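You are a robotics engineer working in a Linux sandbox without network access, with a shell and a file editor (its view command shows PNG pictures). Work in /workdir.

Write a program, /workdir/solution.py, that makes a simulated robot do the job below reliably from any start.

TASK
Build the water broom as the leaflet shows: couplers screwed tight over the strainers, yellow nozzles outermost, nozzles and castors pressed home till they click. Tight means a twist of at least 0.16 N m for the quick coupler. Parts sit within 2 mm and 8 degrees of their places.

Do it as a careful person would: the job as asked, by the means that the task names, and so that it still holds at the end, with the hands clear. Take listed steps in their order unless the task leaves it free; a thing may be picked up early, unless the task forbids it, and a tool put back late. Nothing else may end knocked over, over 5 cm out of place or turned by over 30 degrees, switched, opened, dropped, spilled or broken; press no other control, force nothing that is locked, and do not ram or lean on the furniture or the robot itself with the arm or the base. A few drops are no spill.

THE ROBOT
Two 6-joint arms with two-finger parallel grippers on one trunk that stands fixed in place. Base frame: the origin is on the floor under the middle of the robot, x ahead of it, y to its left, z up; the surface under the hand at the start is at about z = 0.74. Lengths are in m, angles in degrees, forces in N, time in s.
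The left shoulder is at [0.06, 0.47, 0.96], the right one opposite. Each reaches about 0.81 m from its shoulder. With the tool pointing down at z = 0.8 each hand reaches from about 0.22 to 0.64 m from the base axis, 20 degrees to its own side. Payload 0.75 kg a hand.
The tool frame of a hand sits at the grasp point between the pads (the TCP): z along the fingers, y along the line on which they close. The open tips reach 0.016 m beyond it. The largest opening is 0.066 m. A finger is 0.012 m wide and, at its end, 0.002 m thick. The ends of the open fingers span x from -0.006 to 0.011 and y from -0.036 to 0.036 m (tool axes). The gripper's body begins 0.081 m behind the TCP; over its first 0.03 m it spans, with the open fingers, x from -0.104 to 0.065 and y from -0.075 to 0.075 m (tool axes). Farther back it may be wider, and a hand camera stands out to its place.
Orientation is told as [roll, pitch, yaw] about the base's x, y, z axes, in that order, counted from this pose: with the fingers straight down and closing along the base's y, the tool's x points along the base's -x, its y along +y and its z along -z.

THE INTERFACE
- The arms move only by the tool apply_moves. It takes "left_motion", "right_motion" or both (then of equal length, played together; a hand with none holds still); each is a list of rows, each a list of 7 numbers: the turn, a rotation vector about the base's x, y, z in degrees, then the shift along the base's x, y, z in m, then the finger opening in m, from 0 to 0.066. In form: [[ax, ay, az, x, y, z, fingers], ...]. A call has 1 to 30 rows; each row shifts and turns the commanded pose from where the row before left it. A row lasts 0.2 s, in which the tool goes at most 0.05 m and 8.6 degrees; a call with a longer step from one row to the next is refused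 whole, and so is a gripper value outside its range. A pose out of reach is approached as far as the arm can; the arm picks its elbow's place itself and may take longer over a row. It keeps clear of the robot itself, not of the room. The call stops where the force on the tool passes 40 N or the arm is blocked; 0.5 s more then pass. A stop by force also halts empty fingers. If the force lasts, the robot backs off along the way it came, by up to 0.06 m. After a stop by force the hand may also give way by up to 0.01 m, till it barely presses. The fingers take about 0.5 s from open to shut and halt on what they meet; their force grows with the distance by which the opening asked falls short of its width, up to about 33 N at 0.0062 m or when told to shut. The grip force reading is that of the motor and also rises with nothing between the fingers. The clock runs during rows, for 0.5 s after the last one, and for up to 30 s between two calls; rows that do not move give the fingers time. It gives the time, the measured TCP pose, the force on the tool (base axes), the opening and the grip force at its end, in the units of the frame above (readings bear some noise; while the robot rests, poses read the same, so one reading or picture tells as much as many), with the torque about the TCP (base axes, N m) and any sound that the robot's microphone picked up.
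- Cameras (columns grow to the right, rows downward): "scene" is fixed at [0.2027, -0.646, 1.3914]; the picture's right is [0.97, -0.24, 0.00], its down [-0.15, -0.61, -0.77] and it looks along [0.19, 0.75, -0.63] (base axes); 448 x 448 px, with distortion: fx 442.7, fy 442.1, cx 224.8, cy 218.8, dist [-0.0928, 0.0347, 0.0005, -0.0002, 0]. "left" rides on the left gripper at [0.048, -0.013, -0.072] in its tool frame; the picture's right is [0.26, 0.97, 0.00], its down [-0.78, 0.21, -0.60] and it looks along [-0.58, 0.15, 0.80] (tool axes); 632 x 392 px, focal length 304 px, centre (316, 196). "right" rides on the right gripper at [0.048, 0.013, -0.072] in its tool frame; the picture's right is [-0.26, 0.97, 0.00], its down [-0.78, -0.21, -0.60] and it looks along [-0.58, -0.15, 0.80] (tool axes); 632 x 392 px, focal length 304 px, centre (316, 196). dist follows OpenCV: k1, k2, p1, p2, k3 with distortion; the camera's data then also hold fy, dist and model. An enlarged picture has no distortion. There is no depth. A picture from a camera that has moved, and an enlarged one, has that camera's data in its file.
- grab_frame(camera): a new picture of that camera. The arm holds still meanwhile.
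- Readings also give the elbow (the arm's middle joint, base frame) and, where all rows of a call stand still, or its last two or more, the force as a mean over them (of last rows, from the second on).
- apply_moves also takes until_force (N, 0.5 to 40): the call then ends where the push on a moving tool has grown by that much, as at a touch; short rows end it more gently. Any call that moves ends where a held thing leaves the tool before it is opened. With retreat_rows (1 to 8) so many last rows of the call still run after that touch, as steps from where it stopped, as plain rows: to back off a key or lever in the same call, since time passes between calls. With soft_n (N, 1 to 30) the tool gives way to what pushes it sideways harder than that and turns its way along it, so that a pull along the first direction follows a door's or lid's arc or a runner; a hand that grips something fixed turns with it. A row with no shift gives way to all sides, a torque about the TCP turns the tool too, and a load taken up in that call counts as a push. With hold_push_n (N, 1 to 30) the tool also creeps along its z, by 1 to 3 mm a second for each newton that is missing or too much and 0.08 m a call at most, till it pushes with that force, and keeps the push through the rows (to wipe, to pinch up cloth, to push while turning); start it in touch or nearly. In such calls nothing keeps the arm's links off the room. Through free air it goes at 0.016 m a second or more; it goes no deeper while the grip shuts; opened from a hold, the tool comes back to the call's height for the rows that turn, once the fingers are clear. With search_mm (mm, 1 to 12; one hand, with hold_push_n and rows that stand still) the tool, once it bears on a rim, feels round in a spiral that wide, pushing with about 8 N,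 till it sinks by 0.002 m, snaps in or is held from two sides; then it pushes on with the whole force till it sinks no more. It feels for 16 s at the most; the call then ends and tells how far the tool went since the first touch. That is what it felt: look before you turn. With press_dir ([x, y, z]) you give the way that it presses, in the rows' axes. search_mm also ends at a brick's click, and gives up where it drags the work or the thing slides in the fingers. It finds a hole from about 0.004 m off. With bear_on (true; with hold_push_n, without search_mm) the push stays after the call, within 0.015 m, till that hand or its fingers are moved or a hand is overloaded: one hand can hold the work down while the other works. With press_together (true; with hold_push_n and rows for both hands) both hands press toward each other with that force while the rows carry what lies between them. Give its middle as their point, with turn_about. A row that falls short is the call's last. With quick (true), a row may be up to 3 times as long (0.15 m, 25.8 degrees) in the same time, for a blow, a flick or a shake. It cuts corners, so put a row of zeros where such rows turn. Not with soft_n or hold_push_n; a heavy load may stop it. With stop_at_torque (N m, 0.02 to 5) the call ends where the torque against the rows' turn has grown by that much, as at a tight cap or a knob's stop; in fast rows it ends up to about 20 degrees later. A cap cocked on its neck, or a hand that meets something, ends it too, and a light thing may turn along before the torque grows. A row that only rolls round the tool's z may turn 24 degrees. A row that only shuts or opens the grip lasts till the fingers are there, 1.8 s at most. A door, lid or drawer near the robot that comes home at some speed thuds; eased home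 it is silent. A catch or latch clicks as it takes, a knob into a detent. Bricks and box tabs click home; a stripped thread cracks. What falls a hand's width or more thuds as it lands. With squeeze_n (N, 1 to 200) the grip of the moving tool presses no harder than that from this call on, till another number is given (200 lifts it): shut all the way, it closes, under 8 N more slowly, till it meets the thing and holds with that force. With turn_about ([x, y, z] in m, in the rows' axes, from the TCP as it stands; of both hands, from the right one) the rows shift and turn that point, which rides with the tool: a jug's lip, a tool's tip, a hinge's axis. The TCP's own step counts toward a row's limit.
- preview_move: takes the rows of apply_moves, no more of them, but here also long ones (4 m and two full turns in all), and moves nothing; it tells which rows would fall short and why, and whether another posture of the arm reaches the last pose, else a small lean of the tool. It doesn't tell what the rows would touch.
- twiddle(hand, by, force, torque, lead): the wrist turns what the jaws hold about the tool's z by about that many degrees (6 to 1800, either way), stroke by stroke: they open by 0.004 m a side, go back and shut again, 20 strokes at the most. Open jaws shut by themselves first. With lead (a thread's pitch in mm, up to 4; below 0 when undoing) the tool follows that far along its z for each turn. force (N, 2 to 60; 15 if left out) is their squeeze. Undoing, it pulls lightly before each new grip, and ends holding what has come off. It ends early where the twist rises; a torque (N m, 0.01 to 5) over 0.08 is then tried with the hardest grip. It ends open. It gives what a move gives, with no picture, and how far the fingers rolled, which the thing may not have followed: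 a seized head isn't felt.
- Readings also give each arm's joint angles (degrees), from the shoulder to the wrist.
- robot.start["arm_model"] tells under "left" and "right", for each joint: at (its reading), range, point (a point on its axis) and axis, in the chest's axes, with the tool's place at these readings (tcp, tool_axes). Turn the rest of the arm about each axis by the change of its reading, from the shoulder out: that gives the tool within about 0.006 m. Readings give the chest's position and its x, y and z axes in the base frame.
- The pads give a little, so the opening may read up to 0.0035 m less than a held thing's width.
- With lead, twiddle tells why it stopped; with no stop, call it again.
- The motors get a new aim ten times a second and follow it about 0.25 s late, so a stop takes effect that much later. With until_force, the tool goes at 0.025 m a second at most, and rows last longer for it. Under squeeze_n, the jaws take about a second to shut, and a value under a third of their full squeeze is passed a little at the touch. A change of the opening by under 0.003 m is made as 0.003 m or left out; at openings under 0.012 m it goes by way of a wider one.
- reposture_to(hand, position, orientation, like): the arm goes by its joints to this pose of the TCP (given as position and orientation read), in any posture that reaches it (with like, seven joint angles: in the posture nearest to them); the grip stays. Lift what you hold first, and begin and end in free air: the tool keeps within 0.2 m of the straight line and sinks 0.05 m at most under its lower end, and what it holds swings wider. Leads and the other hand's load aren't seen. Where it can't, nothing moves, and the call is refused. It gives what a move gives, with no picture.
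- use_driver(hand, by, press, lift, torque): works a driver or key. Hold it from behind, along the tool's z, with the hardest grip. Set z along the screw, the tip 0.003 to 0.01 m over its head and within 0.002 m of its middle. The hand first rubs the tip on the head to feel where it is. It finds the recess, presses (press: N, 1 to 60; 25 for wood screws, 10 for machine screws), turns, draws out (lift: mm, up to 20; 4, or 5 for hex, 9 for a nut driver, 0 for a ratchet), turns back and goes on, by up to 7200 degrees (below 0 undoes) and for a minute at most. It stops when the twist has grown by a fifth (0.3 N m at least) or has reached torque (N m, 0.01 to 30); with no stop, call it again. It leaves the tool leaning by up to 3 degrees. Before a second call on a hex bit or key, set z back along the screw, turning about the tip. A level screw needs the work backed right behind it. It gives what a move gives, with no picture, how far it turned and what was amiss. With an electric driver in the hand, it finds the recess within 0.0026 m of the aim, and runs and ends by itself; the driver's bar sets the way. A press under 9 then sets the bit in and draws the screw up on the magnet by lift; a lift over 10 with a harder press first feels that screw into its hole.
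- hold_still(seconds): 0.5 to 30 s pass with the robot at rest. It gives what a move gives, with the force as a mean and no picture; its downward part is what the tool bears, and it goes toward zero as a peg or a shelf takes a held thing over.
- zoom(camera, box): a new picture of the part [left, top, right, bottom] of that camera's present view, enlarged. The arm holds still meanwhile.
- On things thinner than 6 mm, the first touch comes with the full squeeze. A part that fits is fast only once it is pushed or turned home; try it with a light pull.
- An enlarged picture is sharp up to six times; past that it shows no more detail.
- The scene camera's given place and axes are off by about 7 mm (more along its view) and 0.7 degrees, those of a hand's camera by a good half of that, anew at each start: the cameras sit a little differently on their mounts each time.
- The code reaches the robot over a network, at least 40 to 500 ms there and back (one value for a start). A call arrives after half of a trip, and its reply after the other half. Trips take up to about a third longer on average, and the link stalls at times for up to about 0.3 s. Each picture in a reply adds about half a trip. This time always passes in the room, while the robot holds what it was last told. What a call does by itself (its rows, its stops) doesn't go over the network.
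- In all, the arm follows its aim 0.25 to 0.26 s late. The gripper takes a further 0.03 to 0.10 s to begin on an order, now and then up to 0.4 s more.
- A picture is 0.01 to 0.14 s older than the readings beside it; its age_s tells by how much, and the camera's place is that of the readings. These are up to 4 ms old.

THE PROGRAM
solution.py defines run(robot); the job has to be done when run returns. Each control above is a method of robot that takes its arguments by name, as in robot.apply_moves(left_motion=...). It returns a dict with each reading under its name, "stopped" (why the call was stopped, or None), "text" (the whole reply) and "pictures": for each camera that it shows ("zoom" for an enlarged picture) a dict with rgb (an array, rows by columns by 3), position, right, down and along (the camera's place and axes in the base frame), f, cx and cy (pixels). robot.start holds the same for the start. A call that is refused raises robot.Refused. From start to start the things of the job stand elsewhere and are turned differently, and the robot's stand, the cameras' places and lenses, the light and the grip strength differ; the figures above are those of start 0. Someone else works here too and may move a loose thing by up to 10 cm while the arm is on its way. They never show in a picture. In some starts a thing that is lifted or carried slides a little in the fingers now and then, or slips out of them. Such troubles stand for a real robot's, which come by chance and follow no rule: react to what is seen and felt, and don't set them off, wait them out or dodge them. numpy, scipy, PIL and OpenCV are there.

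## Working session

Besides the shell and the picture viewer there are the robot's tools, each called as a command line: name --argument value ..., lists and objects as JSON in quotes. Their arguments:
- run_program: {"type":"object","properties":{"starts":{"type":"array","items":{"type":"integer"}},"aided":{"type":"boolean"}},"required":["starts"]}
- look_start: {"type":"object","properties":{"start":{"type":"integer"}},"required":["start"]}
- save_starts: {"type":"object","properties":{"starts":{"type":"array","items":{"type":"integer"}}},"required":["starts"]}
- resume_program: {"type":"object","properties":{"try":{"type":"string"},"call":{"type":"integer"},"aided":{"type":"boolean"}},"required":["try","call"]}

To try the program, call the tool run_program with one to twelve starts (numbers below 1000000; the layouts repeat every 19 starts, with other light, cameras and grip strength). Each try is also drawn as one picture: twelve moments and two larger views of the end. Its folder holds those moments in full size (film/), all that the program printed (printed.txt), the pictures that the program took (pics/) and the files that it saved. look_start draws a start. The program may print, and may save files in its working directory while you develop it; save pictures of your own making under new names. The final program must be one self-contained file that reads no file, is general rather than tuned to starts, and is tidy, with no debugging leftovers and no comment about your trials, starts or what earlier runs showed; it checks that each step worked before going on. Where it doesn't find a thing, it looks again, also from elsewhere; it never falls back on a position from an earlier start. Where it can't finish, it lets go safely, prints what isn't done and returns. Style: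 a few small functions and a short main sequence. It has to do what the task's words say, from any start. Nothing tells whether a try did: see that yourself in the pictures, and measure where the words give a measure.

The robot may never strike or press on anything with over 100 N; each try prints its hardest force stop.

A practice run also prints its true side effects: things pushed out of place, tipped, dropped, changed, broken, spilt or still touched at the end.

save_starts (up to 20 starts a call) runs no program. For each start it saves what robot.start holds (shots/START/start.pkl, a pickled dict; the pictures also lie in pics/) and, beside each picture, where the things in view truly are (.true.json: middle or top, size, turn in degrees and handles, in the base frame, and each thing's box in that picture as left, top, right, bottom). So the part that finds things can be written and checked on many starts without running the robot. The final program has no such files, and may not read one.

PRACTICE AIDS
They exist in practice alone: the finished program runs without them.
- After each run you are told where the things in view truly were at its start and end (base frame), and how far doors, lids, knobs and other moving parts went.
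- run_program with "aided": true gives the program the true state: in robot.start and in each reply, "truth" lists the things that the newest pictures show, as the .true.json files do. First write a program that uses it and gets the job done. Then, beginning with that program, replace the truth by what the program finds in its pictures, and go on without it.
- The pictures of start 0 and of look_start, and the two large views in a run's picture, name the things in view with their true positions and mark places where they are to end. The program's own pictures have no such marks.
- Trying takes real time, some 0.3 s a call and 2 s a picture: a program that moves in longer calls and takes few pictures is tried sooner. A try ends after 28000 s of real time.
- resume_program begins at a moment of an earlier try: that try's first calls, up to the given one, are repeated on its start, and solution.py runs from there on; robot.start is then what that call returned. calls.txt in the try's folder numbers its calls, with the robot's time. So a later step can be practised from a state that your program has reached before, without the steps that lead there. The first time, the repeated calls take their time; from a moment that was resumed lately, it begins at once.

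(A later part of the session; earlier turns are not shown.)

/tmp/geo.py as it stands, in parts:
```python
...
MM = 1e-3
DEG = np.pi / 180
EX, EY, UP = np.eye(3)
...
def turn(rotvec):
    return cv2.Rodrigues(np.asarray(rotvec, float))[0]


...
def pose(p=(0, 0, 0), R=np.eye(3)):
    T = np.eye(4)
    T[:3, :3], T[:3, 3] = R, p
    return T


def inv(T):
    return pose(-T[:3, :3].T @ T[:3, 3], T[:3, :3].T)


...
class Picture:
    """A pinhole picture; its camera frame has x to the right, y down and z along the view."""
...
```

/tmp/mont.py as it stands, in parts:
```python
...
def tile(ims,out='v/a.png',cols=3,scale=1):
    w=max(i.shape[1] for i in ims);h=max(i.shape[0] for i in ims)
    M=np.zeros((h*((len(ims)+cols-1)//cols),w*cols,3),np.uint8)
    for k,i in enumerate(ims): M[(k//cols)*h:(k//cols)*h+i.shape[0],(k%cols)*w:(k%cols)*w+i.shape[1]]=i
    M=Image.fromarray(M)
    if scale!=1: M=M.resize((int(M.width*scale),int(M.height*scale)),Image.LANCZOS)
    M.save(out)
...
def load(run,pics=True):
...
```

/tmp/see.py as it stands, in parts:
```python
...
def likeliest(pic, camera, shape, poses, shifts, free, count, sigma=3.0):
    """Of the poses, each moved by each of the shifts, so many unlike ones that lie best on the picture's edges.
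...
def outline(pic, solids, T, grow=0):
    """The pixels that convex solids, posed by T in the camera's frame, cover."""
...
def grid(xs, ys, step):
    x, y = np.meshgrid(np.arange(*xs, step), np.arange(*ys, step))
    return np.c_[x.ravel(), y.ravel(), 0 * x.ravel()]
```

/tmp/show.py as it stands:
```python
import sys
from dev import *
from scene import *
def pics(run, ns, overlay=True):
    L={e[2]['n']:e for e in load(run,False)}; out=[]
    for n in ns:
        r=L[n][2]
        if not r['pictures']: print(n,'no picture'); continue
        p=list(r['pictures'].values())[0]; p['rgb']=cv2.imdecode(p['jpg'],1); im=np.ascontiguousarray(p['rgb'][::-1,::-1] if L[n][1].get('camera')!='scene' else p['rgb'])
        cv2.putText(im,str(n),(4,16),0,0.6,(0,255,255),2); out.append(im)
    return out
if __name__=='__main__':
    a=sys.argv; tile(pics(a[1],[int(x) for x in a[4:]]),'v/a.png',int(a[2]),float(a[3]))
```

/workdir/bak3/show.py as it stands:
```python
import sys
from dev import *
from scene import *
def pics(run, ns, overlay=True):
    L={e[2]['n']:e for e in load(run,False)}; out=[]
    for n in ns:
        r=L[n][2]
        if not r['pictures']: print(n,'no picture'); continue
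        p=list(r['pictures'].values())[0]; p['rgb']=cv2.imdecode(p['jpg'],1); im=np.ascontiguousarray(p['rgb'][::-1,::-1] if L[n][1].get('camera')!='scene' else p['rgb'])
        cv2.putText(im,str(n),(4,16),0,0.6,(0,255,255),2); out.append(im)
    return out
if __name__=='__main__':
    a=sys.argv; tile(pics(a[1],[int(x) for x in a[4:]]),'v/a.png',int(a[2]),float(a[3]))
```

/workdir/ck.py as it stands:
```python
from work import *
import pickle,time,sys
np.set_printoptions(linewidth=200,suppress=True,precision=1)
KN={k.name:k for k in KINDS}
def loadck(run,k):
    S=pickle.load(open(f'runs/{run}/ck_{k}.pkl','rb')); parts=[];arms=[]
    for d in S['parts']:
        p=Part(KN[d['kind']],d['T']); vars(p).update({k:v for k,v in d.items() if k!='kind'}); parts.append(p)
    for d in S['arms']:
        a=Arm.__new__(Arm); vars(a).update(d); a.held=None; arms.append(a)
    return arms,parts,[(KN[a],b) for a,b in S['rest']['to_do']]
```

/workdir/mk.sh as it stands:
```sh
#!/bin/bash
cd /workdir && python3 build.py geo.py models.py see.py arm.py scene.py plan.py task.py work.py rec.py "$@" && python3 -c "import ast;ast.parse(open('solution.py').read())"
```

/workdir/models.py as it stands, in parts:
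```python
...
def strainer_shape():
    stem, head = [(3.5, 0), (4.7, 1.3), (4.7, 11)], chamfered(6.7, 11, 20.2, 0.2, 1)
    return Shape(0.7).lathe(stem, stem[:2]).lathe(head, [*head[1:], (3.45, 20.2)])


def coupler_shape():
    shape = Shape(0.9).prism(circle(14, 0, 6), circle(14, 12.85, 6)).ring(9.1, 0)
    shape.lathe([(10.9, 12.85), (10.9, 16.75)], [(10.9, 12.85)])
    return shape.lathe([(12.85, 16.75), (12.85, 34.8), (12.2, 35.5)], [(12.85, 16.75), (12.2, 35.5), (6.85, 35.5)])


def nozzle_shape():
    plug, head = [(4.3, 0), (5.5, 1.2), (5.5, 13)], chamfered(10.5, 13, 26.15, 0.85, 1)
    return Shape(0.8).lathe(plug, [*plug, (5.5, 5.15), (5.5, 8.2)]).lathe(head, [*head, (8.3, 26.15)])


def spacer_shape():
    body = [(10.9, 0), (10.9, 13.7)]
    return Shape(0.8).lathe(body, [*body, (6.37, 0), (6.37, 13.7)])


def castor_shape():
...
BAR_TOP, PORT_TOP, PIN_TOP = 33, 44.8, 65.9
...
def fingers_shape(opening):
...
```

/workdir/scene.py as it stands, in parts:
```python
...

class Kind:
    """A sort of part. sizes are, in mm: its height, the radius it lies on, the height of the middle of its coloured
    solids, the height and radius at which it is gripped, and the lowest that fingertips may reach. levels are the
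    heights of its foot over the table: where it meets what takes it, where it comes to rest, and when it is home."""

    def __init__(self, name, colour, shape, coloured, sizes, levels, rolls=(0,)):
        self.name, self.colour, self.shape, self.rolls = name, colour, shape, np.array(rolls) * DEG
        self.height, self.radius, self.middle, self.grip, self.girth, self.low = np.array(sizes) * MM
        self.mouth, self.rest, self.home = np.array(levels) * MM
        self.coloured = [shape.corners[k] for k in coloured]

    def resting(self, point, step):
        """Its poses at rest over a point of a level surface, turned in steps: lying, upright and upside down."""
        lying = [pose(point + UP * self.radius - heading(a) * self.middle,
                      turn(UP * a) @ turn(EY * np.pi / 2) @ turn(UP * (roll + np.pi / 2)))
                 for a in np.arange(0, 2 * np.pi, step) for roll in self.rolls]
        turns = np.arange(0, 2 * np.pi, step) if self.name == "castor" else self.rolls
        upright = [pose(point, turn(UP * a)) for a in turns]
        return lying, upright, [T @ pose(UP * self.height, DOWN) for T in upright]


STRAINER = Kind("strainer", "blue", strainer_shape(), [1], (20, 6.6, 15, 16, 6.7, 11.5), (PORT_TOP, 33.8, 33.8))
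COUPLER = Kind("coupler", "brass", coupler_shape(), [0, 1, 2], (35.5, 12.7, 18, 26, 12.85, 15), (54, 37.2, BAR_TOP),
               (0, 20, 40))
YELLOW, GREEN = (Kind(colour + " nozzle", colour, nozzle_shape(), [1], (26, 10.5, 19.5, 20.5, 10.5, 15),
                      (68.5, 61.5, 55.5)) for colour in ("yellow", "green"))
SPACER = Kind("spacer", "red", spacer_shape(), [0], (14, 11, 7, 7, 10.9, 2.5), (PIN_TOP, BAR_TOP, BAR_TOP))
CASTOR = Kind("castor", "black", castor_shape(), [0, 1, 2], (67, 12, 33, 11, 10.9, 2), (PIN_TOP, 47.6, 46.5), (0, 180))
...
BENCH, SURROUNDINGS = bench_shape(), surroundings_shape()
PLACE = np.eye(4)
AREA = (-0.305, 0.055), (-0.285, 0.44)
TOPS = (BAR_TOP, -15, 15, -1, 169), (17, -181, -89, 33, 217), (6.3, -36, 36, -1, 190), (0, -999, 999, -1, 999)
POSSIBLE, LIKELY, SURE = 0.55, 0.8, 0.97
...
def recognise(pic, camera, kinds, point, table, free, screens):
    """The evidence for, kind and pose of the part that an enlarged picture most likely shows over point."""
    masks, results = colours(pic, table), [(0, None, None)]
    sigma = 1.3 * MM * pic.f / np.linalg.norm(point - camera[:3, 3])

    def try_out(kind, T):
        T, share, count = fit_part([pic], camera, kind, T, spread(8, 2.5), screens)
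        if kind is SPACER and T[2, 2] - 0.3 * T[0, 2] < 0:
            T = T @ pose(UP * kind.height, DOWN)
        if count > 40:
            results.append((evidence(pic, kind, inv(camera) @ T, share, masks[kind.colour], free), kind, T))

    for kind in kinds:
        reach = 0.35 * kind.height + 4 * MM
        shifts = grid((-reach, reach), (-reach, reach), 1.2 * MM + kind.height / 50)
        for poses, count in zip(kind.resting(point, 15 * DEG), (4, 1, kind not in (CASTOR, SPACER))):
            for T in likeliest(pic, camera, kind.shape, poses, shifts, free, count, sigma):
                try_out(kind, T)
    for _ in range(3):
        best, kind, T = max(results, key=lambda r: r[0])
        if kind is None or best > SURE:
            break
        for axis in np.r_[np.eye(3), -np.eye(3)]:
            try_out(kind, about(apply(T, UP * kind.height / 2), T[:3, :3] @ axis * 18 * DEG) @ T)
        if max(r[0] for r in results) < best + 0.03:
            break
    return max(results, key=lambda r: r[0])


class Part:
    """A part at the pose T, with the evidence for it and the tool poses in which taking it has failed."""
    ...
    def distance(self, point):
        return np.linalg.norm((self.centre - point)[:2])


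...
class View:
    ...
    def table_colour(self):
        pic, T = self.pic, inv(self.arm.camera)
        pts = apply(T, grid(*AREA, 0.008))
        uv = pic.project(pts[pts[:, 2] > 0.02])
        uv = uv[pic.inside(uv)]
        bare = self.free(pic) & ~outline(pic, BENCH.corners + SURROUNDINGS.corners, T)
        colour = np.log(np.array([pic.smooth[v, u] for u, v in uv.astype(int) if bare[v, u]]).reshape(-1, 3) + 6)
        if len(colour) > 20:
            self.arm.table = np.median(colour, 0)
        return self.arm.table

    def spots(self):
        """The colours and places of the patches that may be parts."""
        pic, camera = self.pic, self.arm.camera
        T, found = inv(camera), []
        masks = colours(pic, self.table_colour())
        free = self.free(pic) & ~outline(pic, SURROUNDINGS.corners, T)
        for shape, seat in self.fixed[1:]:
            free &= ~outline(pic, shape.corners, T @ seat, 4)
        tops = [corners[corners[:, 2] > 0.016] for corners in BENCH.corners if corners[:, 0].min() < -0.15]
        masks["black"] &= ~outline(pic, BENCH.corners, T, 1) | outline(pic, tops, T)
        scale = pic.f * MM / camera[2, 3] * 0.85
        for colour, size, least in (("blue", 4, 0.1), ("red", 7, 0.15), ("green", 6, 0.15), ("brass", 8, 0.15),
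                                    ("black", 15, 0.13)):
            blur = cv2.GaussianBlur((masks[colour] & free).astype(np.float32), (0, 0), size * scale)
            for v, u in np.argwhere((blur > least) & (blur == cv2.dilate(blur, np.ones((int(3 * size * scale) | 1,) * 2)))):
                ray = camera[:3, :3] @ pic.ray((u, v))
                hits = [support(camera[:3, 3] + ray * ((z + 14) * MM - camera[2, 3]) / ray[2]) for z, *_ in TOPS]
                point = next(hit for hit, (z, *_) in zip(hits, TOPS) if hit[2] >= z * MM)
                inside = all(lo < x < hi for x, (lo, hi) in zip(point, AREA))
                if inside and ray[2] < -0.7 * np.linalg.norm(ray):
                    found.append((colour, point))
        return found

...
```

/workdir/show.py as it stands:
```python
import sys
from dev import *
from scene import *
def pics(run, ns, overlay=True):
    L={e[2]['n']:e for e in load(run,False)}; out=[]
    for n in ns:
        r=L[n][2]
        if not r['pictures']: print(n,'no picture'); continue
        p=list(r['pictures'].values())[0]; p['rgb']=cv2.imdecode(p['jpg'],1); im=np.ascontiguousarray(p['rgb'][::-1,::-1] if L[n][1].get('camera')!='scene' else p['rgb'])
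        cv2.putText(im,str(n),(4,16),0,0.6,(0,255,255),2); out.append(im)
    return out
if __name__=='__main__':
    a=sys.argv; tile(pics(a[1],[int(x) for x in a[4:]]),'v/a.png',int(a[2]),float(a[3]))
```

run_program --starts '[16,17,18]' --aided true

```text
start 16: the program ran to its end; ended at 62 s after 35 calls; force stops 0; side effects: none; picture: runs/029_start16/film.png
truly, at the start (base frame, m): jet strainer middle [0.339, 0.02, 0.75], turned 41.0 degrees; jet strainer middle [0.322, 0.131, 0.75], turned 177.0 degrees; jet strainer middle [0.326, -0.109, 0.75], turned 57.0 degrees; jet strainer middle [0.503, 0.0, 0.75], turned 48.0 degrees; height spacer middle [0.503, -0.048, 0.751], turned 55.0 degrees; height spacer middle [0.36, -0.032, 0.751], turned -104.0 degrees; quick coupler middle [0.43, 0.16, 0.77], turned -101.0 degrees; quick coupler middle [0.311, 0.09, 0.753], turned 155.0 degrees; quick coupler middle [0.421, 0.282, 0.753], turned -170.0 degrees; quick coupler middle [0.442, 0.008, 0.753], turned 15.0 degrees; yellow nozzle middle [0.329, 0.257, 0.75], turned 146.0 degrees; green nozzle middle [0.29, 0.022, 0.75], turned 126.0 degrees; green nozzle middle [0.559, -0.251, 0.75], turned 119.0 degrees; yellow nozzle middle [0.378, -0.273, 0.75], turned -115.0 degrees; swivel castor middle [0.444, 0.08, 0.769], turned 104.0 degrees; swivel castor middle [0.312, -0.202, 0.752], turned -97.0 degrees
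truly, at the end (base frame, m): jet strainer middle [0.339, 0.02, 0.75], turned 41.0 degrees; jet strainer middle [0.322, 0.131, 0.75], turned 177.0 degrees; jet strainer middle [0.326, -0.109, 0.75], turned 57.0 degrees; jet strainer middle [0.503, 0.0, 0.75], turned 48.0 degrees; height spacer middle [0.503, -0.048, 0.751], turned 55.0 degrees; quick coupler middle [0.43, 0.16, 0.77], turned -101.0 degrees; quick coupler middle [0.311, 0.09, 0.753], turned 155.0 degrees; quick coupler middle [0.421, 0.282, 0.753], turned -170.0 degrees; quick coupler middle [0.442, 0.008, 0.753], turned 15.0 degrees; yellow nozzle middle [0.329, 0.257, 0.75], turned 146.0 degrees; yellow nozzle middle [0.378, -0.273, 0.75], turned -115.0 degrees; swivel castor middle [0.444, 0.08, 0.769], turned 104.0 degrees; swivel castor middle [0.312, -0.202, 0.752], turned -97.0 degrees; scrap dish middle [0.385, 0.38, 0.752], turned -90.0 degrees; new piston middle [0.545, 0.395, 0.79], turned -90.0 degrees; spray bar middle [0.572, -0.005, 0.777], turned -90.0 degrees

start 17: the program ran to its end; ended at 166 s after 82 calls; force stops 0; side effects: none; picture: runs/029_start17/film.png
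truly, at the start (base frame, m): jet strainer middle [0.479, 0.068, 0.75], turned 110.0 degrees; jet strainer middle [0.476, 0.161, 0.75], turned -107.0 degrees; jet strainer middle [0.503, 0.033, 0.75], turned 81.0 degrees; jet strainer middle [0.286, -0.195, 0.75], turned 38.0 degrees; height spacer middle [0.313, 0.173, 0.747], turned -14.0 degrees; height spacer middle [0.323, -0.12, 0.747], turned -76.0 degrees; quick coupler middle [0.318, 0.26, 0.753], turned -81.0 degrees; quick coupler middle [0.355, 0.192, 0.761], turned -156.0 degrees; quick coupler middle [0.347, -0.04, 0.753], turned 16.0 degrees; quick coupler middle [0.417, -0.08, 0.77], turned 20.0 degrees; yellow nozzle middle [0.272, 0.168, 0.75], turned 86.0 degrees; green nozzle middle [0.566, 0.31, 0.75], turned -121.0 degrees; green nozzle middle [0.387, -0.213, 0.75], turned -30.0 degrees; yellow nozzle middle [0.297, 0.012, 0.75], turned 120.0 degrees; swivel castor middle [0.443, -0.005, 0.769], turned -32.0 degrees; swivel castor middle [0.455, -0.199, 0.759], turned -8.0 degrees
truly, at the end (base frame, m): jet strainer middle [0.479, 0.068, 0.75], turned 110.0 degrees; jet strainer middle [0.476, 0.161, 0.75], turned -107.0 degrees; jet strainer middle [0.503, 0.033, 0.75], turned 81.0 degrees; jet strainer middle [0.286, -0.195, 0.75], turned 38.0 degrees; height spacer middle [0.313, 0.173, 0.747], turned -14.0 degrees; height spacer middle [0.323, -0.12, 0.747], turned -76.0 degrees; quick coupler middle [0.318, 0.26, 0.753], turned -81.0 degrees; quick coupler middle [0.355, 0.192, 0.761], turned -156.0 degrees; quick coupler middle [0.347, -0.04, 0.753], turned 16.0 degrees; quick coupler middle [0.417, -0.08, 0.77], turned 20.0 degrees; yellow nozzle middle [0.272, 0.168, 0.75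], turned 86.0 degrees; green nozzle middle [0.566, 0.31, 0.75], turned -121.0 degrees; green nozzle middle [0.387, -0.213, 0.75], turned -30.0 degrees; yellow nozzle middle [0.297, 0.012, 0.75], turned 120.0 degrees; swivel castor middle [0.443, -0.005, 0.769], turned -32.0 degrees; swivel castor middle [0.455, -0.199, 0.759], turned -8.0 degrees

start 18: the program ran to its end; ended at 135 s after 72 calls; force stops 0; side effects: none; picture: runs/029_start18/film.png
truly, at the start (base frame, m): jet strainer middle [0.54, -0.234, 0.75], turned -140.0 degrees; jet strainer middle [0.365, 0.005, 0.75], turned -126.0 degrees; jet strainer middle [0.496, 0.289, 0.75], turned -73.0 degrees; jet strainer middle [0.574, -0.23, 0.75], turned 96.0 degrees; height spacer middle [0.5, -0.144, 0.747], turned -65.0 degrees; height spacer middle [0.45, 0.074, 0.764], turned -63.0 degrees; quick coupler middle [0.407, 0.274, 0.753], turned 54.0 degrees; quick coupler middle [0.41, -0.182, 0.77], turned -128.0 degrees; quick coupler middle [0.3, 0.153, 0.753], turned -117.0 degrees; quick coupler middle [0.491, -0.284, 0.753], turned -167.0 degrees; yellow nozzle middle [0.326, -0.106, 0.75], turned -31.0 degrees; green nozzle middle [0.287, -0.014, 0.75], turned -23.0 degrees; green nozzle middle [0.282, -0.264, 0.75], turned -144.0 degrees; yellow nozzle middle [0.354, -0.297, 0.75], turned -74.0 degrees; swivel castor middle [0.442, 0.157, 0.769], turned 136.0 degrees; swivel castor middle [0.449, -0.005, 0.752], turned 46.0 degrees
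truly, at the end (base frame, m): jet strainer middle [0.365, 0.005, 0.75], turned -126.0 degrees; jet strainer middle [0.496, 0.289, 0.75], turned -73.0 degrees; jet strainer middle [0.574, -0.23, 0.75], turned 96.0 degrees; height spacer middle [0.5, -0.144, 0.747], turned -65.0 degrees; height spacer middle [0.45, 0.074, 0.764], turned -63.0 degrees; quick coupler middle [0.407, 0.274, 0.753], turned 54.0 degrees; quick coupler middle [0.41, -0.182, 0.77], turned -128.0 degrees; quick coupler middle [0.3, 0.153, 0.753], turned -117.0 degrees; quick coupler middle [0.491, -0.284, 0.753], turned -167.0 degrees; yellow nozzle middle [0.326, -0.106, 0.75], turned -31.0 degrees; green nozzle middle [0.287, -0.014, 0.75], turned -23.0 degrees; green nozzle middle [0.282, -0.264, 0.75], turned -144.0 degrees; yellow nozzle middle [0.354, -0.297, 0.75], turned -74.0 degrees; swivel castor middle [0.442, 0.157, 0.769], turned 136.0 degrees; swivel castor middle [0.449, -0.005, 0.752], turned 46.0 degrees; spray bar middle [0.572, -0.005, 0.777], turned -90.0 degrees
```

```bash
cd /workdir; for d in runs/028_start* runs/029_start*; do echo $d $(grep known $d/say.txt | cut -d' ' -f1,2,4- | tr -d ','); done
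```

```text
runs/028_start0 [42 66] [np.int64(4) np.int64(4) np.int64(2) np.int64(2) np.int64(2) np.int64(1)] [50 80] [np.int64(4) np.int64(4) np.int64(2) np.int64(2) np.int64(2) np.int64(2)] [50 80] [np.int64(4) np.int64(4) np.int64(2) np.int64(2) np.int64(2) np.int64(2)]
runs/028_start10 [40 76] [np.int64(4) np.int64(4) np.int64(2) np.int64(2) np.int64(2) np.int64(1)] [57 114] [np.int64(4) np.int64(4) np.int64(2) np.int64(2) np.int64(2) np.int64(1)] [75 153] [np.int64(4) np.int64(4) np.int64(2) np.int64(2) np.int64(2) np.int64(1)]
runs/028_start11 [33 68] [np.int64(4) np.int64(4) np.int64(2) np.int64(2) np.int64(2) np.int64(2)] [33 68] [np.int64(4) np.int64(4) np.int64(2) np.int64(2) np.int64(2) np.int64(2)] [33 68] [np.int64(4) np.int64(4) np.int64(2) np.int64(2) np.int64(2) np.int64(2)]
runs/028_start13 [35 65] [np.int64(4) np.int64(4) np.int64(2) np.int64(2) np.int64(2) np.int64(2)] [35 65] [np.int64(4) np.int64(4) np.int64(2) np.int64(2) np.int64(2) np.int64(2)] [35 65] [np.int64(4) np.int64(4) np.int64(2) np.int64(2) np.int64(2) np.int64(2)]
runs/028_start14 [35 56] [np.int64(4) np.int64(4) np.int64(2) np.int64(2) np.int64(2) np.int64(2)] [35 56] [np.int64(4) np.int64(4) np.int64(2) np.int64(2) np.int64(2) np.int64(2)] [35 56] [np.int64(4) np.int64(4) np.int64(2) np.int64(2) np.int64(2) np.int64(2)]
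runs/028_start15 [38 69] [np.int64(4) np.int64(4) np.int64(2) np.int64(1) np.int64(2) np.int64(2)] [44 81] [np.int64(4) np.int64(4) np.int64(2) np.int64(2) np.int64(2) np.int64(2)] [44 81] [np.int64(4) np.int64(4) np.int64(2) np.int64(2) np.int64(2) np.int64(2)]
runs/028_start2 [40 76] [np.int64(3) np.int64(4) np.int64(2) np.int64(2) np.int64(2) np.int64(2)] [44 85] [np.int64(4) np.int64(4) np.int64(2) np.int64(2) np.int64(2) np.int64(2)] [44 85] [np.int64(4) np.int64(4) np.int64(2) np.int64(2) np.int64(2) np.int64(2)]
runs/028_start3 [37 68] [np.int64(4) np.int64(4) np.int64(2) np.int64(2) np.int64(2) np.int64(2)] [37 68] [np.int64(4) np.int64(4) np.int64(2) np.int64(2) np.int64(2) np.int64(2)] [37 68] [np.int64(4) np.int64(4) np.int64(2) np.int64(2) np.int64(2) np.int64(2)]
runs/028_start5 [35 59] [np.int64(4) np.int64(4) np.int64(2) np.int64(2) np.int64(2) np.int64(2)] [35 59] [np.int64(4) np.int64(4) np.int64(2) np.int64(2) np.int64(2) np.int64(2)] [35 59] [np.int64(4) np.int64(4) np.int64(2) np.int64(2) np.int64(2) np.int64(2)]
runs/028_start7 [34 57] [np.int64(4) np.int64(4) np.int64(2) np.int64(2) np.int64(2) np.int64(2)] [34 57] [np.int64(4) np.int64(4) np.int64(2) np.int64(2) np.int64(2) np.int64(2)] [34 57] [np.int64(4) np.int64(4) np.int64(2) np.int64(2) np.int64(2) np.int64(2)]
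runs/028_start8 [36 70] [np.int64(4) np.int64(4) np.int64(2) np.int64(2) np.int64(2) np.int64(2)] [36 70] [np.int64(4) np.int64(4) np.int64(2) np.int64(2) np.int64(2) np.int64(2)] [36 70] [np.int64(4) np.int64(4) np.int64(2) np.int64(2) np.int64(2) np.int64(2)]
runs/028_start9 [33 53] [np.int64(4) np.int64(4) np.int64(2) np.int64(2) np.int64(2) np.int64(2)] [33 53] [np.int64(4) np.int64(4) np.int64(2) np.int64(2) np.int64(2) np.int64(2)] [33 53] [np.int64(4) np.int64(4) np.int64(2) np.int64(2) np.int64(2) np.int64(2)]
runs/029_start16 [35 61] [np.int64(4) np.int64(4) np.int64(2) np.int64(2) np.int64(2) np.int64(2)] [35 61] [np.int64(4) np.int64(4) np.int64(2) np.int64(2) np.int64(2) np.int64(2)] [35 61] [np.int64(4) np.int64(4) np.int64(2) np.int64(2) np.int64(2) np.int64(2)]
runs/029_start17 [43 79] [np.int64(4) np.int64(3) np.int64(2) np.int64(2) np.int64(2) np.int64(2)] [62 122] [np.int64(4) np.int64(3) np.int64(2) np.int64(2) np.int64(2) np.int64(2)] [82 165] [np.int64(4) np.int64(3) np.int64(2) np.int64(2) np.int64(2) np.int64(2)]
runs/029_start18 [40 69] [np.int64(4) np.int64(4) np.int64(1) np.int64(2) np.int64(2) np.int64(2)] [56 102] [np.int64(4) np.int64(4) np.int64(1) np.int64(2) np.int64(2) np.int64(2)] [72 135] [np.int64(4) np.int64(4) np.int64(1) np.int64(2) np.int64(2) np.int64(2)]
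```

```bash
cd /workdir && export OMP_NUM_THREADS=1 OPENBLAS_NUM_THREADS=1; cat >> ck.py <<'EOF'
import glob,json
from mont import load
TN={'jet strainer':STRAINER,'quick coupler':COUPLER,'yellow nozzle':YELLOW,'green nozzle':GREEN,'height spacer':SPACER,'swivel castor':CASTOR}
SURV={s:('027' if s in(1,4,6,12) else '029' if s>15 else '028')+f'_start{s}' for s in range(19)}
def truth(s):
    out={}
    for f in glob.glob(f'shots/{s}/pics/*.true.json'):
        for t in json.load(open(f))['things']: out[(t['name'],tuple(t['centre']))]=t
    return list(out.values())
def barxy(T):
    b=[t for t in T if t['name']=='spray bar']; d=[t for t in T if t['name']=='scrap dish']
    return np.array(b[0]['centre'][:2])-[0.022,0] if b else np.array(d[0]['centre'][:2])+[0.165,-0.385]
EOF
cat > t14.py <<'EOF'
from ck import *
for s in range(19):
    arms,parts,_=loadck(SURV[s],0); T=truth(s); o=np.r_[barxy(T),0.74]; used=set(); out=[]
    for t in T:
        if t['name'] in TN:
            c=np.array(t['centre'])-o; cand=[p for p in parts if p.kind is TN[t['name']] and p.distance(c)<0.015]
            if not cand: out.append(f"MISSING {t['name']} {c*1e3} tilt {t.get('tilt')}"); continue
            p=cand[0]; used.add(id(p)); tilt=np.arccos(np.clip(p.T[2,2],-1,1))/DEG; tt=t.get('tilt',0) or 0
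            if np.linalg.norm(p.centre-c)>0.006 or min(abs(tilt-tt),abs(180-tilt-tt))>9 or p.score<0.86: out.append(f"{p.kind.name} {c*1e3} err {(p.centre-c)*1e3} tilt {tilt:.0f} vs {tt} score {p.score:.2f}")
    out+=[f'EXTRA {p.kind.name} {p.centre*1e3} {p.score:.2f}' for p in parts if id(p) not in used]
    print(s,o[:2]*1e3,*out,sep=' | ')
EOF
python3 t14.py
```

```text
Traceback (most recent call last):
  File "/workdir/t14.py", line 3, in <module>
    arms,parts,_=loadck(SURV[s],0); T=truth(s); o=np.r_[barxy(T),0.74]; used=set(); out=[]
                                                        ~~~~~^^^
  File "/workdir/ck.py", line 23, in barxy
    return np.array(b[0]['centre'][:2])-[0.022,0] if b else np.array(d[0]['centre'][:2])+[0.165,-0.385]
                                                                     ~^^^
IndexError: list index out of range
```

```bash
cd /workdir && export OMP_NUM_THREADS=1 OPENBLAS_NUM_THREADS=1; python3 - <<'EOF'
s=open('ck.py').read()
s=s[:s.index('def barxy')]+'''def origin(arms):
    g=np.mean([a.shoulder-a.root[:3,3] for a in arms],0)
    return np.array([0.55+0.05*round((g[0]-0.55)/0.05),-0.005+0.05*round((g[1]+0.005)/0.05),0.74])
'''
open('ck.py','w').write(s)
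EOF
sed -i 's/o=np.r_\[barxy(T),0.74\]/o=origin(arms)/' t14.py; python3 t14.py
```

```text
0 | [550.  -5.]
1 | [550.  95.] | MISSING yellow nozzle [-261.  161.   10.] tilt 90
2 | [550.  45.]
3 | [550.  -5.]
4 | [550.  -5.] | coupler [-199.  218.   13.] err [-1.9  5.   2.9] tilt 87 vs 88 score 1.01
5 | [550. 145.]
6 | [600.  45.] | castor [-65. 165.  18.] err [ 1.1  1.  -1.7] tilt 77 vs 75 score 0.82
7 | [550.  -5.] | coupler [-67. 204.  13.] err [ 0.1 -0.3 -0.8] tilt 89 vs 88 score 0.85
8 | [550. 145.]
9 | [550.  95.] | coupler [-188. -205.   29.] err [ 1.7 -0.6 -6.6] tilt 90 vs 90 score 1.03
10 | [550.  45.] | castor [ -81. -233.   17.] err [ 4.8  1.7 14.1] tilt 1 vs 84 score 0.74
11 | [550.  -5.]
12 | [550.  45.]
13 | [550.  -5.]
14 | [550.  -5.]
15 | [600. -55.] | green nozzle [-56. 130.  10.] err [ 0.5 -0.3 -1.5] tilt 90 vs 90 score 0.85
16 | [550.  -5.]
17 | [550.  45.] | coupler [-195.  147.   21.] err [ 3.3  9.3 -6.9] tilt 83 vs 50 score 0.62 | EXTRA coupler [-187.4  143.8   15.5] 0.56
18 | [550.  -5.] | MISSING yellow nozzle [-196. -292.   10.] tilt 90
```

```bash
cd /workdir && export OMP_NUM_THREADS=1; grep -h "spot black" runs/028_start10/say.txt | cut -c1-150 | sed 's/  */ /g'; grep "spot brass \[-\(18\|19\|20\)" runs/029_start17/say.txt | sed 's/  */ /g'| cut -c1-150; grep "  go" runs/029_start18/say.txt | head -4 | cut -c1-60
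```

```text
[19 34] spot black [ -79.8 -231.9 0. ] 0.74 ('castor', array([ -76.2, -231.3, 31.1]), array([ 0.2, 0.1, 10. ]))
[26 46] spot black [ -68.8 -235.7 0. ] 0.67 ('castor', array([ -79.6, -234.1, 12.1]), array([9.2, 3.7, 1.1]))
[32 58] spot black [-235.1 140.1 0. ] 0.96 ('castor', array([-234.6, 163.3, 11.7]), array([ 1. , 9.9, -0.3]))
[44 84] spot black [ -70.7 -230.9 0. ] 0.65 ('castor', array([ -80.7, -232.9, 12.8]), array([9.2, 3.8, 0.7]))
[63 125] spot black [ -79. -232.3 0. ] 0.64 ('castor', array([ -79.7, -233.2, 13. ]), array([9.3, 3.6, 1.1]))
[66 131] spot black [ -69.6 -235.4 0. ] 0.67 ('castor', array([ -79.8, -233.9, 12.3]), array([9.2, 3.8, 1. ]))
[28 43] spot brass [-195.2 148.9 0. ] 0.61 ('coupler', array([-183.4, 164.6, 10.8]), array([ 5.1, 7.9, -3.3]))
[35 60] spot brass [-197.3 147.4 0. ] 0.62 ('coupler', array([-191.7, 156.3, 14.1]), array([-5. , 8.6, 1.2]))
[43 79] spot brass [-188. -72. 0.] 0.89 ('coupler', array([-203.3, -86. , 11.3]), array([-9.6, -2.7, 0.4]))
[54 106] spot brass [-194.6 147.5 0. ] 0.6 ('yellow nozzle', array([-183.6, 146.8, 9.5]), array([-4.2, 9.1, 0. ]))
[57 112] spot brass [-196.1 144.4 0. ] 0.46 ('coupler', array([-182. , 143.9, 13.1]), array([10. , 0.5, -0.8]))
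[70 138] spot brass [-196.4 149.1 0. ] 0.51 ('coupler', array([-181.8, 165.4, 12.9]), array([ 6.7, 7.4, -0.2]))
[74 150] spot brass [-196.3 148.6 0. ] 0.51 ('coupler', array([-192.4, 158.8, 17.3]), array([-5.2, 8.4, 1.6]))
[77 156] spot brass [-198.8 144.4 0. ] 0.56 ('coupler', array([-187.4, 143.8, 15.5]), array([-3.5, 9.3, -0.8]))
[82 165] spot brass [-188. -73.1 0. ] 0.86 ('coupler', array([-203.3, -85.7, 11.2]), array([-9.6, -2.7, 0.4]))
[2 6]   go left [432.8 107.6 232.2] miss [ 0.8 -0.8 -0.3 -0.
[10 20]   go right [ -98.7 -106.4  239.6] miss [ 0.6 -0.8 -0
[15 25]   go right [ -84.2 -227.   243.5] miss [-0.1  0.2  0
[19 31]   go right [-220.5 -186.1  245.6] miss [-0.3  0.2 -0
```

```bash
cd /workdir && export OMP_NUM_THREADS=1; python3 -c "
from show import *
tile(pics('028_start10',[19,26,44])+pics('029_start17',[28,35,74])+pics('029_start18',[16,20])+pics('028_start9',[21]),'v/a.png',3,0.8)"
```

```text
(no output)
```

View /workdir/v/a.png

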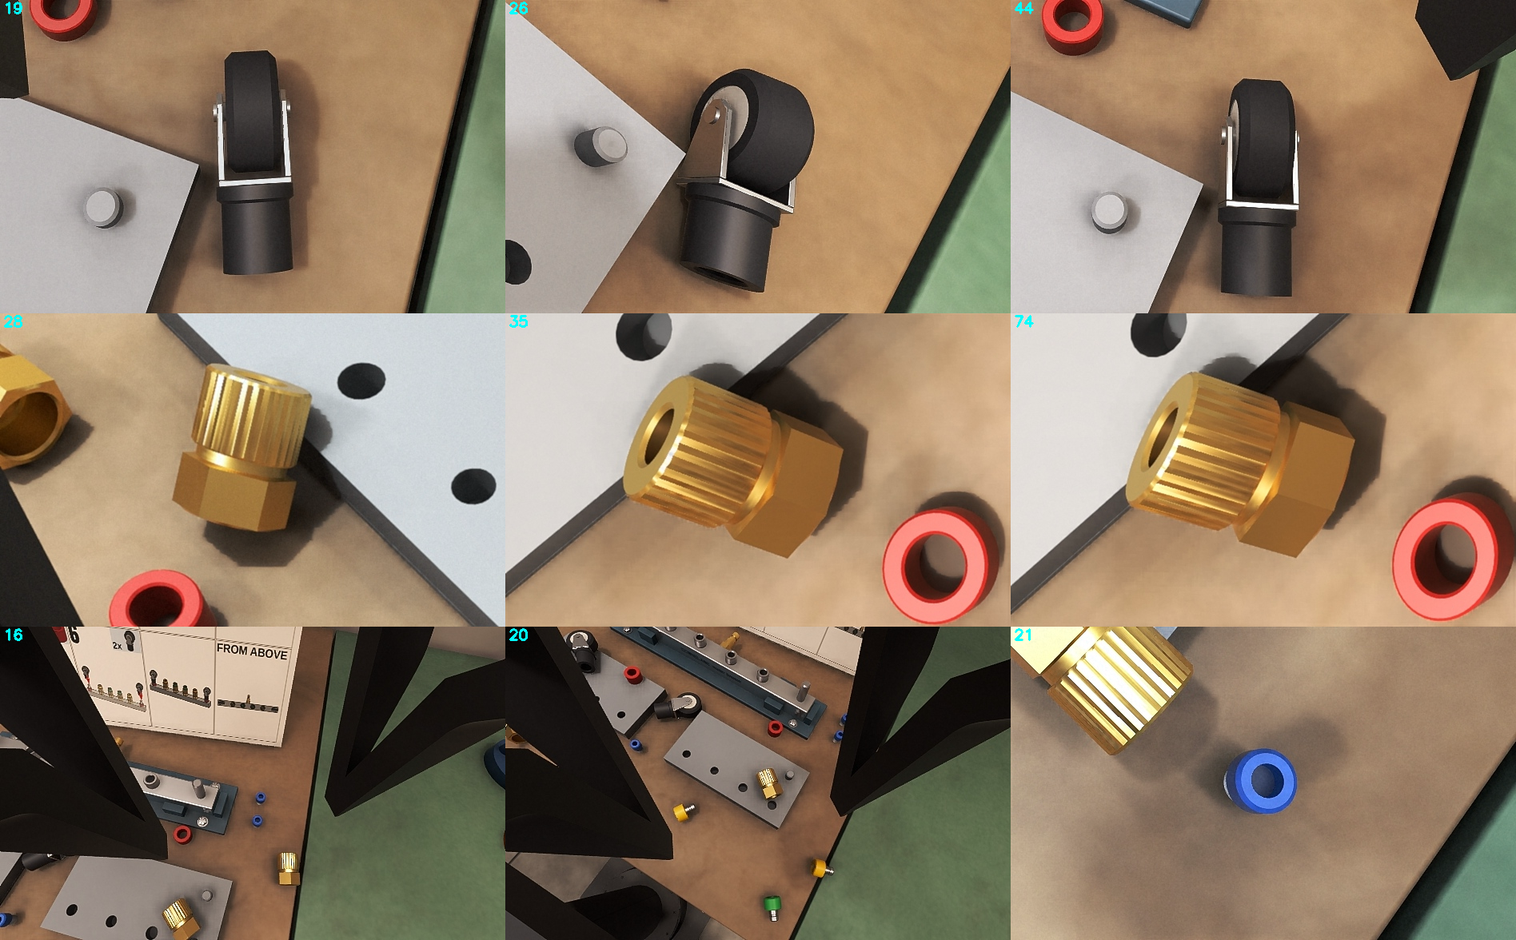

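```bash
cd /workdir && mkdir -p bak5 && cp geo.py models.py see.py arm.py scene.py plan.py task.py work.py main.py bak5/ && python3 - <<'EOF'
def sub(f,a,b):
    s=open(f).read(); assert s.count(a)==1,(f,a,s.count(a)); open(f,'w').write(s.replace(a,b))
s=open('scene.py').read()
a=s.index('class Kind:'); b=s.index('KINDS = ')
s=s[:a]+'''Hold = collections.namedtuple("Hold", "height girth roll")
HEADINGS = np.arange(24) * 15 * DEG


class Kind:
    """A sort of part. sizes are, in mm: its height, the height of the middle of its coloured solids, and the lowest
    that fingertips may reach when it is fitted. holds are the heights and radii at which it can be gripped; it is
    fitted by the first. levels are the heights of its foot over the table: where it meets what takes it, where it
    comes to rest, and when it is home. rolls are the turns about its axis that make it look different."""

    def __init__(self, name, colour, shape, coloured, sizes, holds, levels, rolls=(0,)):
        self.name, self.colour, self.shape, self.rolls = name, colour, shape, np.array(rolls) * DEG
        self.height, self.middle, self.low = np.array(sizes) * MM
        self.mouth, self.rest, self.home = np.array(levels) * MM
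        self.coloured = [shape.corners[k] for k in coloured]
        self.holds = [Hold(height * MM, girth * MM, 0) for height, girth in holds]
        if self.height < 0.04:
            self.holds += [Hold(self.height / 2, self.height / 2, roll * DEG) for roll in (-90, 90)]

    def resting(self, point, azimuth, tilt, roll):
        """Its pose on a level surface with its middle over point."""
        R = turn(UP * azimuth) @ turn(EY * tilt) @ turn(UP * roll)
        return pose(point - R[:, 2] * [1, 1, 0] * self.middle - UP * (np.vstack(self.shape.corners) @ R[2]).min(), R)


STRAINER = Kind("strainer", "blue", strainer_shape(), [1], (20, 15, 11.5), [(16, 6.7), (5, 4.7)], (PORT_TOP, 33.8, 33.8))
COUPLER = Kind("coupler", "brass", coupler_shape(), [0, 1, 2], (35.5, 18, 15), [(26, 12.85), (6.5, 14)],
               (54, 37.6, BAR_TOP), (0, 20, 40))
YELLOW, GREEN = (Kind(colour + " nozzle", colour, nozzle_shape(), [1], (26, 19.5, 15), [(20.5, 10.5), (6, 5.5)],
                      (68.5, 61.5, 55.5)) for colour in ("yellow", "green"))
SPACER = Kind("spacer", "red", spacer_shape(), [0], (14, 7, 2.5), [(7, 10.9)], (PIN_TOP, BAR_TOP, BAR_TOP))
CASTOR = Kind("castor", "black", castor_shape(), [0, 1, 2], (67, 33, 2), [(11, 10.9), (48, 19), (44, 11.4)],
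              (PIN_TOP, 47.6, 46.5), (0, 90, 180, 270))
'''+s[b:]
open('scene.py','w').write(s)
sub('scene.py','AREA = (-0.305, 0.055), (-0.285, 0.44)\n','TABLE, AREA = ((-0.305, 0.055), (-0.29, 0.44)), ((-0.32, 0.06), (-0.4, 0.46))\nNEXT_TABLE = np.array([(x, y, 0) for x in (-0.25, 0.2) for y in (-0.296, -0.5)])\n')
sub('scene.py','grid(*AREA, 0.008)','grid(*TABLE, 0.008)')
sub('scene.py','''        scale = pic.f * MM''','''        masks["green"] &= ~outline(pic, [NEXT_TABLE], T)
        scale = pic.f * MM''')
sub('scene.py','''    for kind in kinds:
        reach = 0.35 * kind.height + 4 * MM
        shifts = grid((-reach, reach), (-reach, reach), 1.2 * MM + kind.height / 50)
        for poses, count in zip(kind.resting(point, 15 * DEG), (4, 1, kind not in (CASTOR, SPACER))):
            for T in likeliest(pic, camera, kind.shape, poses, shifts, free, count, sigma):
                try_out(kind, T)
    for _ in range(3):
''','''    def try_tilt(kind, place, tilt, count):
        reach = 0.35 * kind.height + 4 * MM
        shifts = grid((-reach, reach), (-reach, reach), 1.2 * MM + kind.height / 50)
        turns = itertools.product(HEADINGS, kind.rolls) if tilt % 180 else [(0, a) for a in HEADINGS]
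        poses = [kind.resting(place, azimuth, tilt * DEG, roll) for azimuth, roll in turns]
        for T in likeliest(pic, camera, kind.shape, poses, shifts, free, count, sigma):
            try_out(kind, T)

    for kind, (tilt, count) in itertools.product(kinds, ((90, 4), (0, 1), (180, 1))):
        try_tilt(kind, point, tilt, count)
    for tilt, kind in itertools.product((70, 110, 50, 130), kinds):
        if max(r[0] for r in results) < 0.88:
            try_tilt(kind, point * [1, 1, 0], tilt, 2)
    for _ in range(3):
''')
EOF
cat > t15.py <<'EOF'
from ck import *
import cv2
def redo(run,n,kinds,point):
    L={e[2]['n']:e for e in load(run,False)}; k,r=L[n][1:3]; p=r['pictures']['zoom']; p['rgb']=cv2.imdecode(p['jpg'],1); pic=Picture(p)
    tool,q,mount,w,_,_=r['arms'][k['camera']]; arms=loadck(run,0)[0]; arm=[a for a in arms if a.hand==k['camera']][0]
    fingers=(fingers_shape(w),inv(mount),MM); C=tool@mount; t=time.time()
    s,kind,T=recognise(pic,C,kinds,np.array(point)*MM,arm.table,~outline(pic,fingers[0].corners,fingers[1],int(pic.f/70)),[fingers,(BENCH,inv(C),-MM)])
    print(run,n,round(s,2),kind.name,Part(kind,T).centre*1e3,T[:3,2]*10,T[2,:3]*10,round(time.time()-t,1))
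redo('028_start10',19,[CASTOR],(-79.8,-231.9,0)); redo('028_start10',26,[CASTOR],(-68.8,-235.7,0)); redo('028_start10',44,[CASTOR],(-70.7,-230.9,0)); redo('028_start10',32,[CASTOR],(-235,140,0))
for n,p in ((28,(-195.2,148.9,0)),(35,(-197.3,147.4,0)),(54,(-194.6,147.5,0)),(57,(-196,144,0)),(74,(-196,148,0)),(43,(-188,-72,0))): redo('029_start17',n,[COUPLER,YELLOW],p)
redo('027_start6',10,[CASTOR],(-80,155,0))
EOF
export OMP_NUM_THREADS=1 OPENBLAS_NUM_THREADS=1; python3 t15.py
```

```text
028_start10 19 1.03 castor [ -80.9 -233.1   14.2] [9.2 3.8 0.7] [10.  -0.1  0.7] 2.5
028_start10 26 0.97 castor [ -80.5 -233.    13.3] [9.2 3.8 1. ] [10. -0.  1.] 3.1
028_start10 44 0.98 castor [ -80.7 -232.7   13.5] [9.2 3.8 0.8] [10.  -0.1  0.8] 2.4
028_start10 32 0.92 castor [-234.6  163.3   11.7] [ 1.   9.9 -0.3] [-0.  10.  -0.3] 3.1
029_start17 28 0.99 coupler [-194.7  147.6   21. ] [7.  3.2 6.4] [-7.7 -0.   6.4] 5.3
029_start17 35 0.98 coupler [-195.1  148.    19.8] [7.1 3.2 6.3] [-7.8  0.   6.3] 4.9
029_start17 54 0.99 coupler [-194.4  146.9   20.8] [7.1 3.2 6.3] [-7.8 -0.   6.3] 5.6
029_start17 57 1.01 coupler [-194.1  146.4   19.4] [7.1 3.2 6.3] [-7.8  0.   6.3] 5.5
029_start17 74 0.99 coupler [-194.7  147.8   20.5] [7.1 3.2 6.3] [-7.8  0.   6.3] 5.5
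029_start17 43 0.89 coupler [-203.3  -85.9   11.4] [-9.6 -2.7  0.4] [-10.   -0.    0.4] 2.8
027_start6 10 0.64 castor [-62.5 162.9  15.8] [-9.2 -1.8  3.4] [-1.   9.3  3.4] 8.2
```

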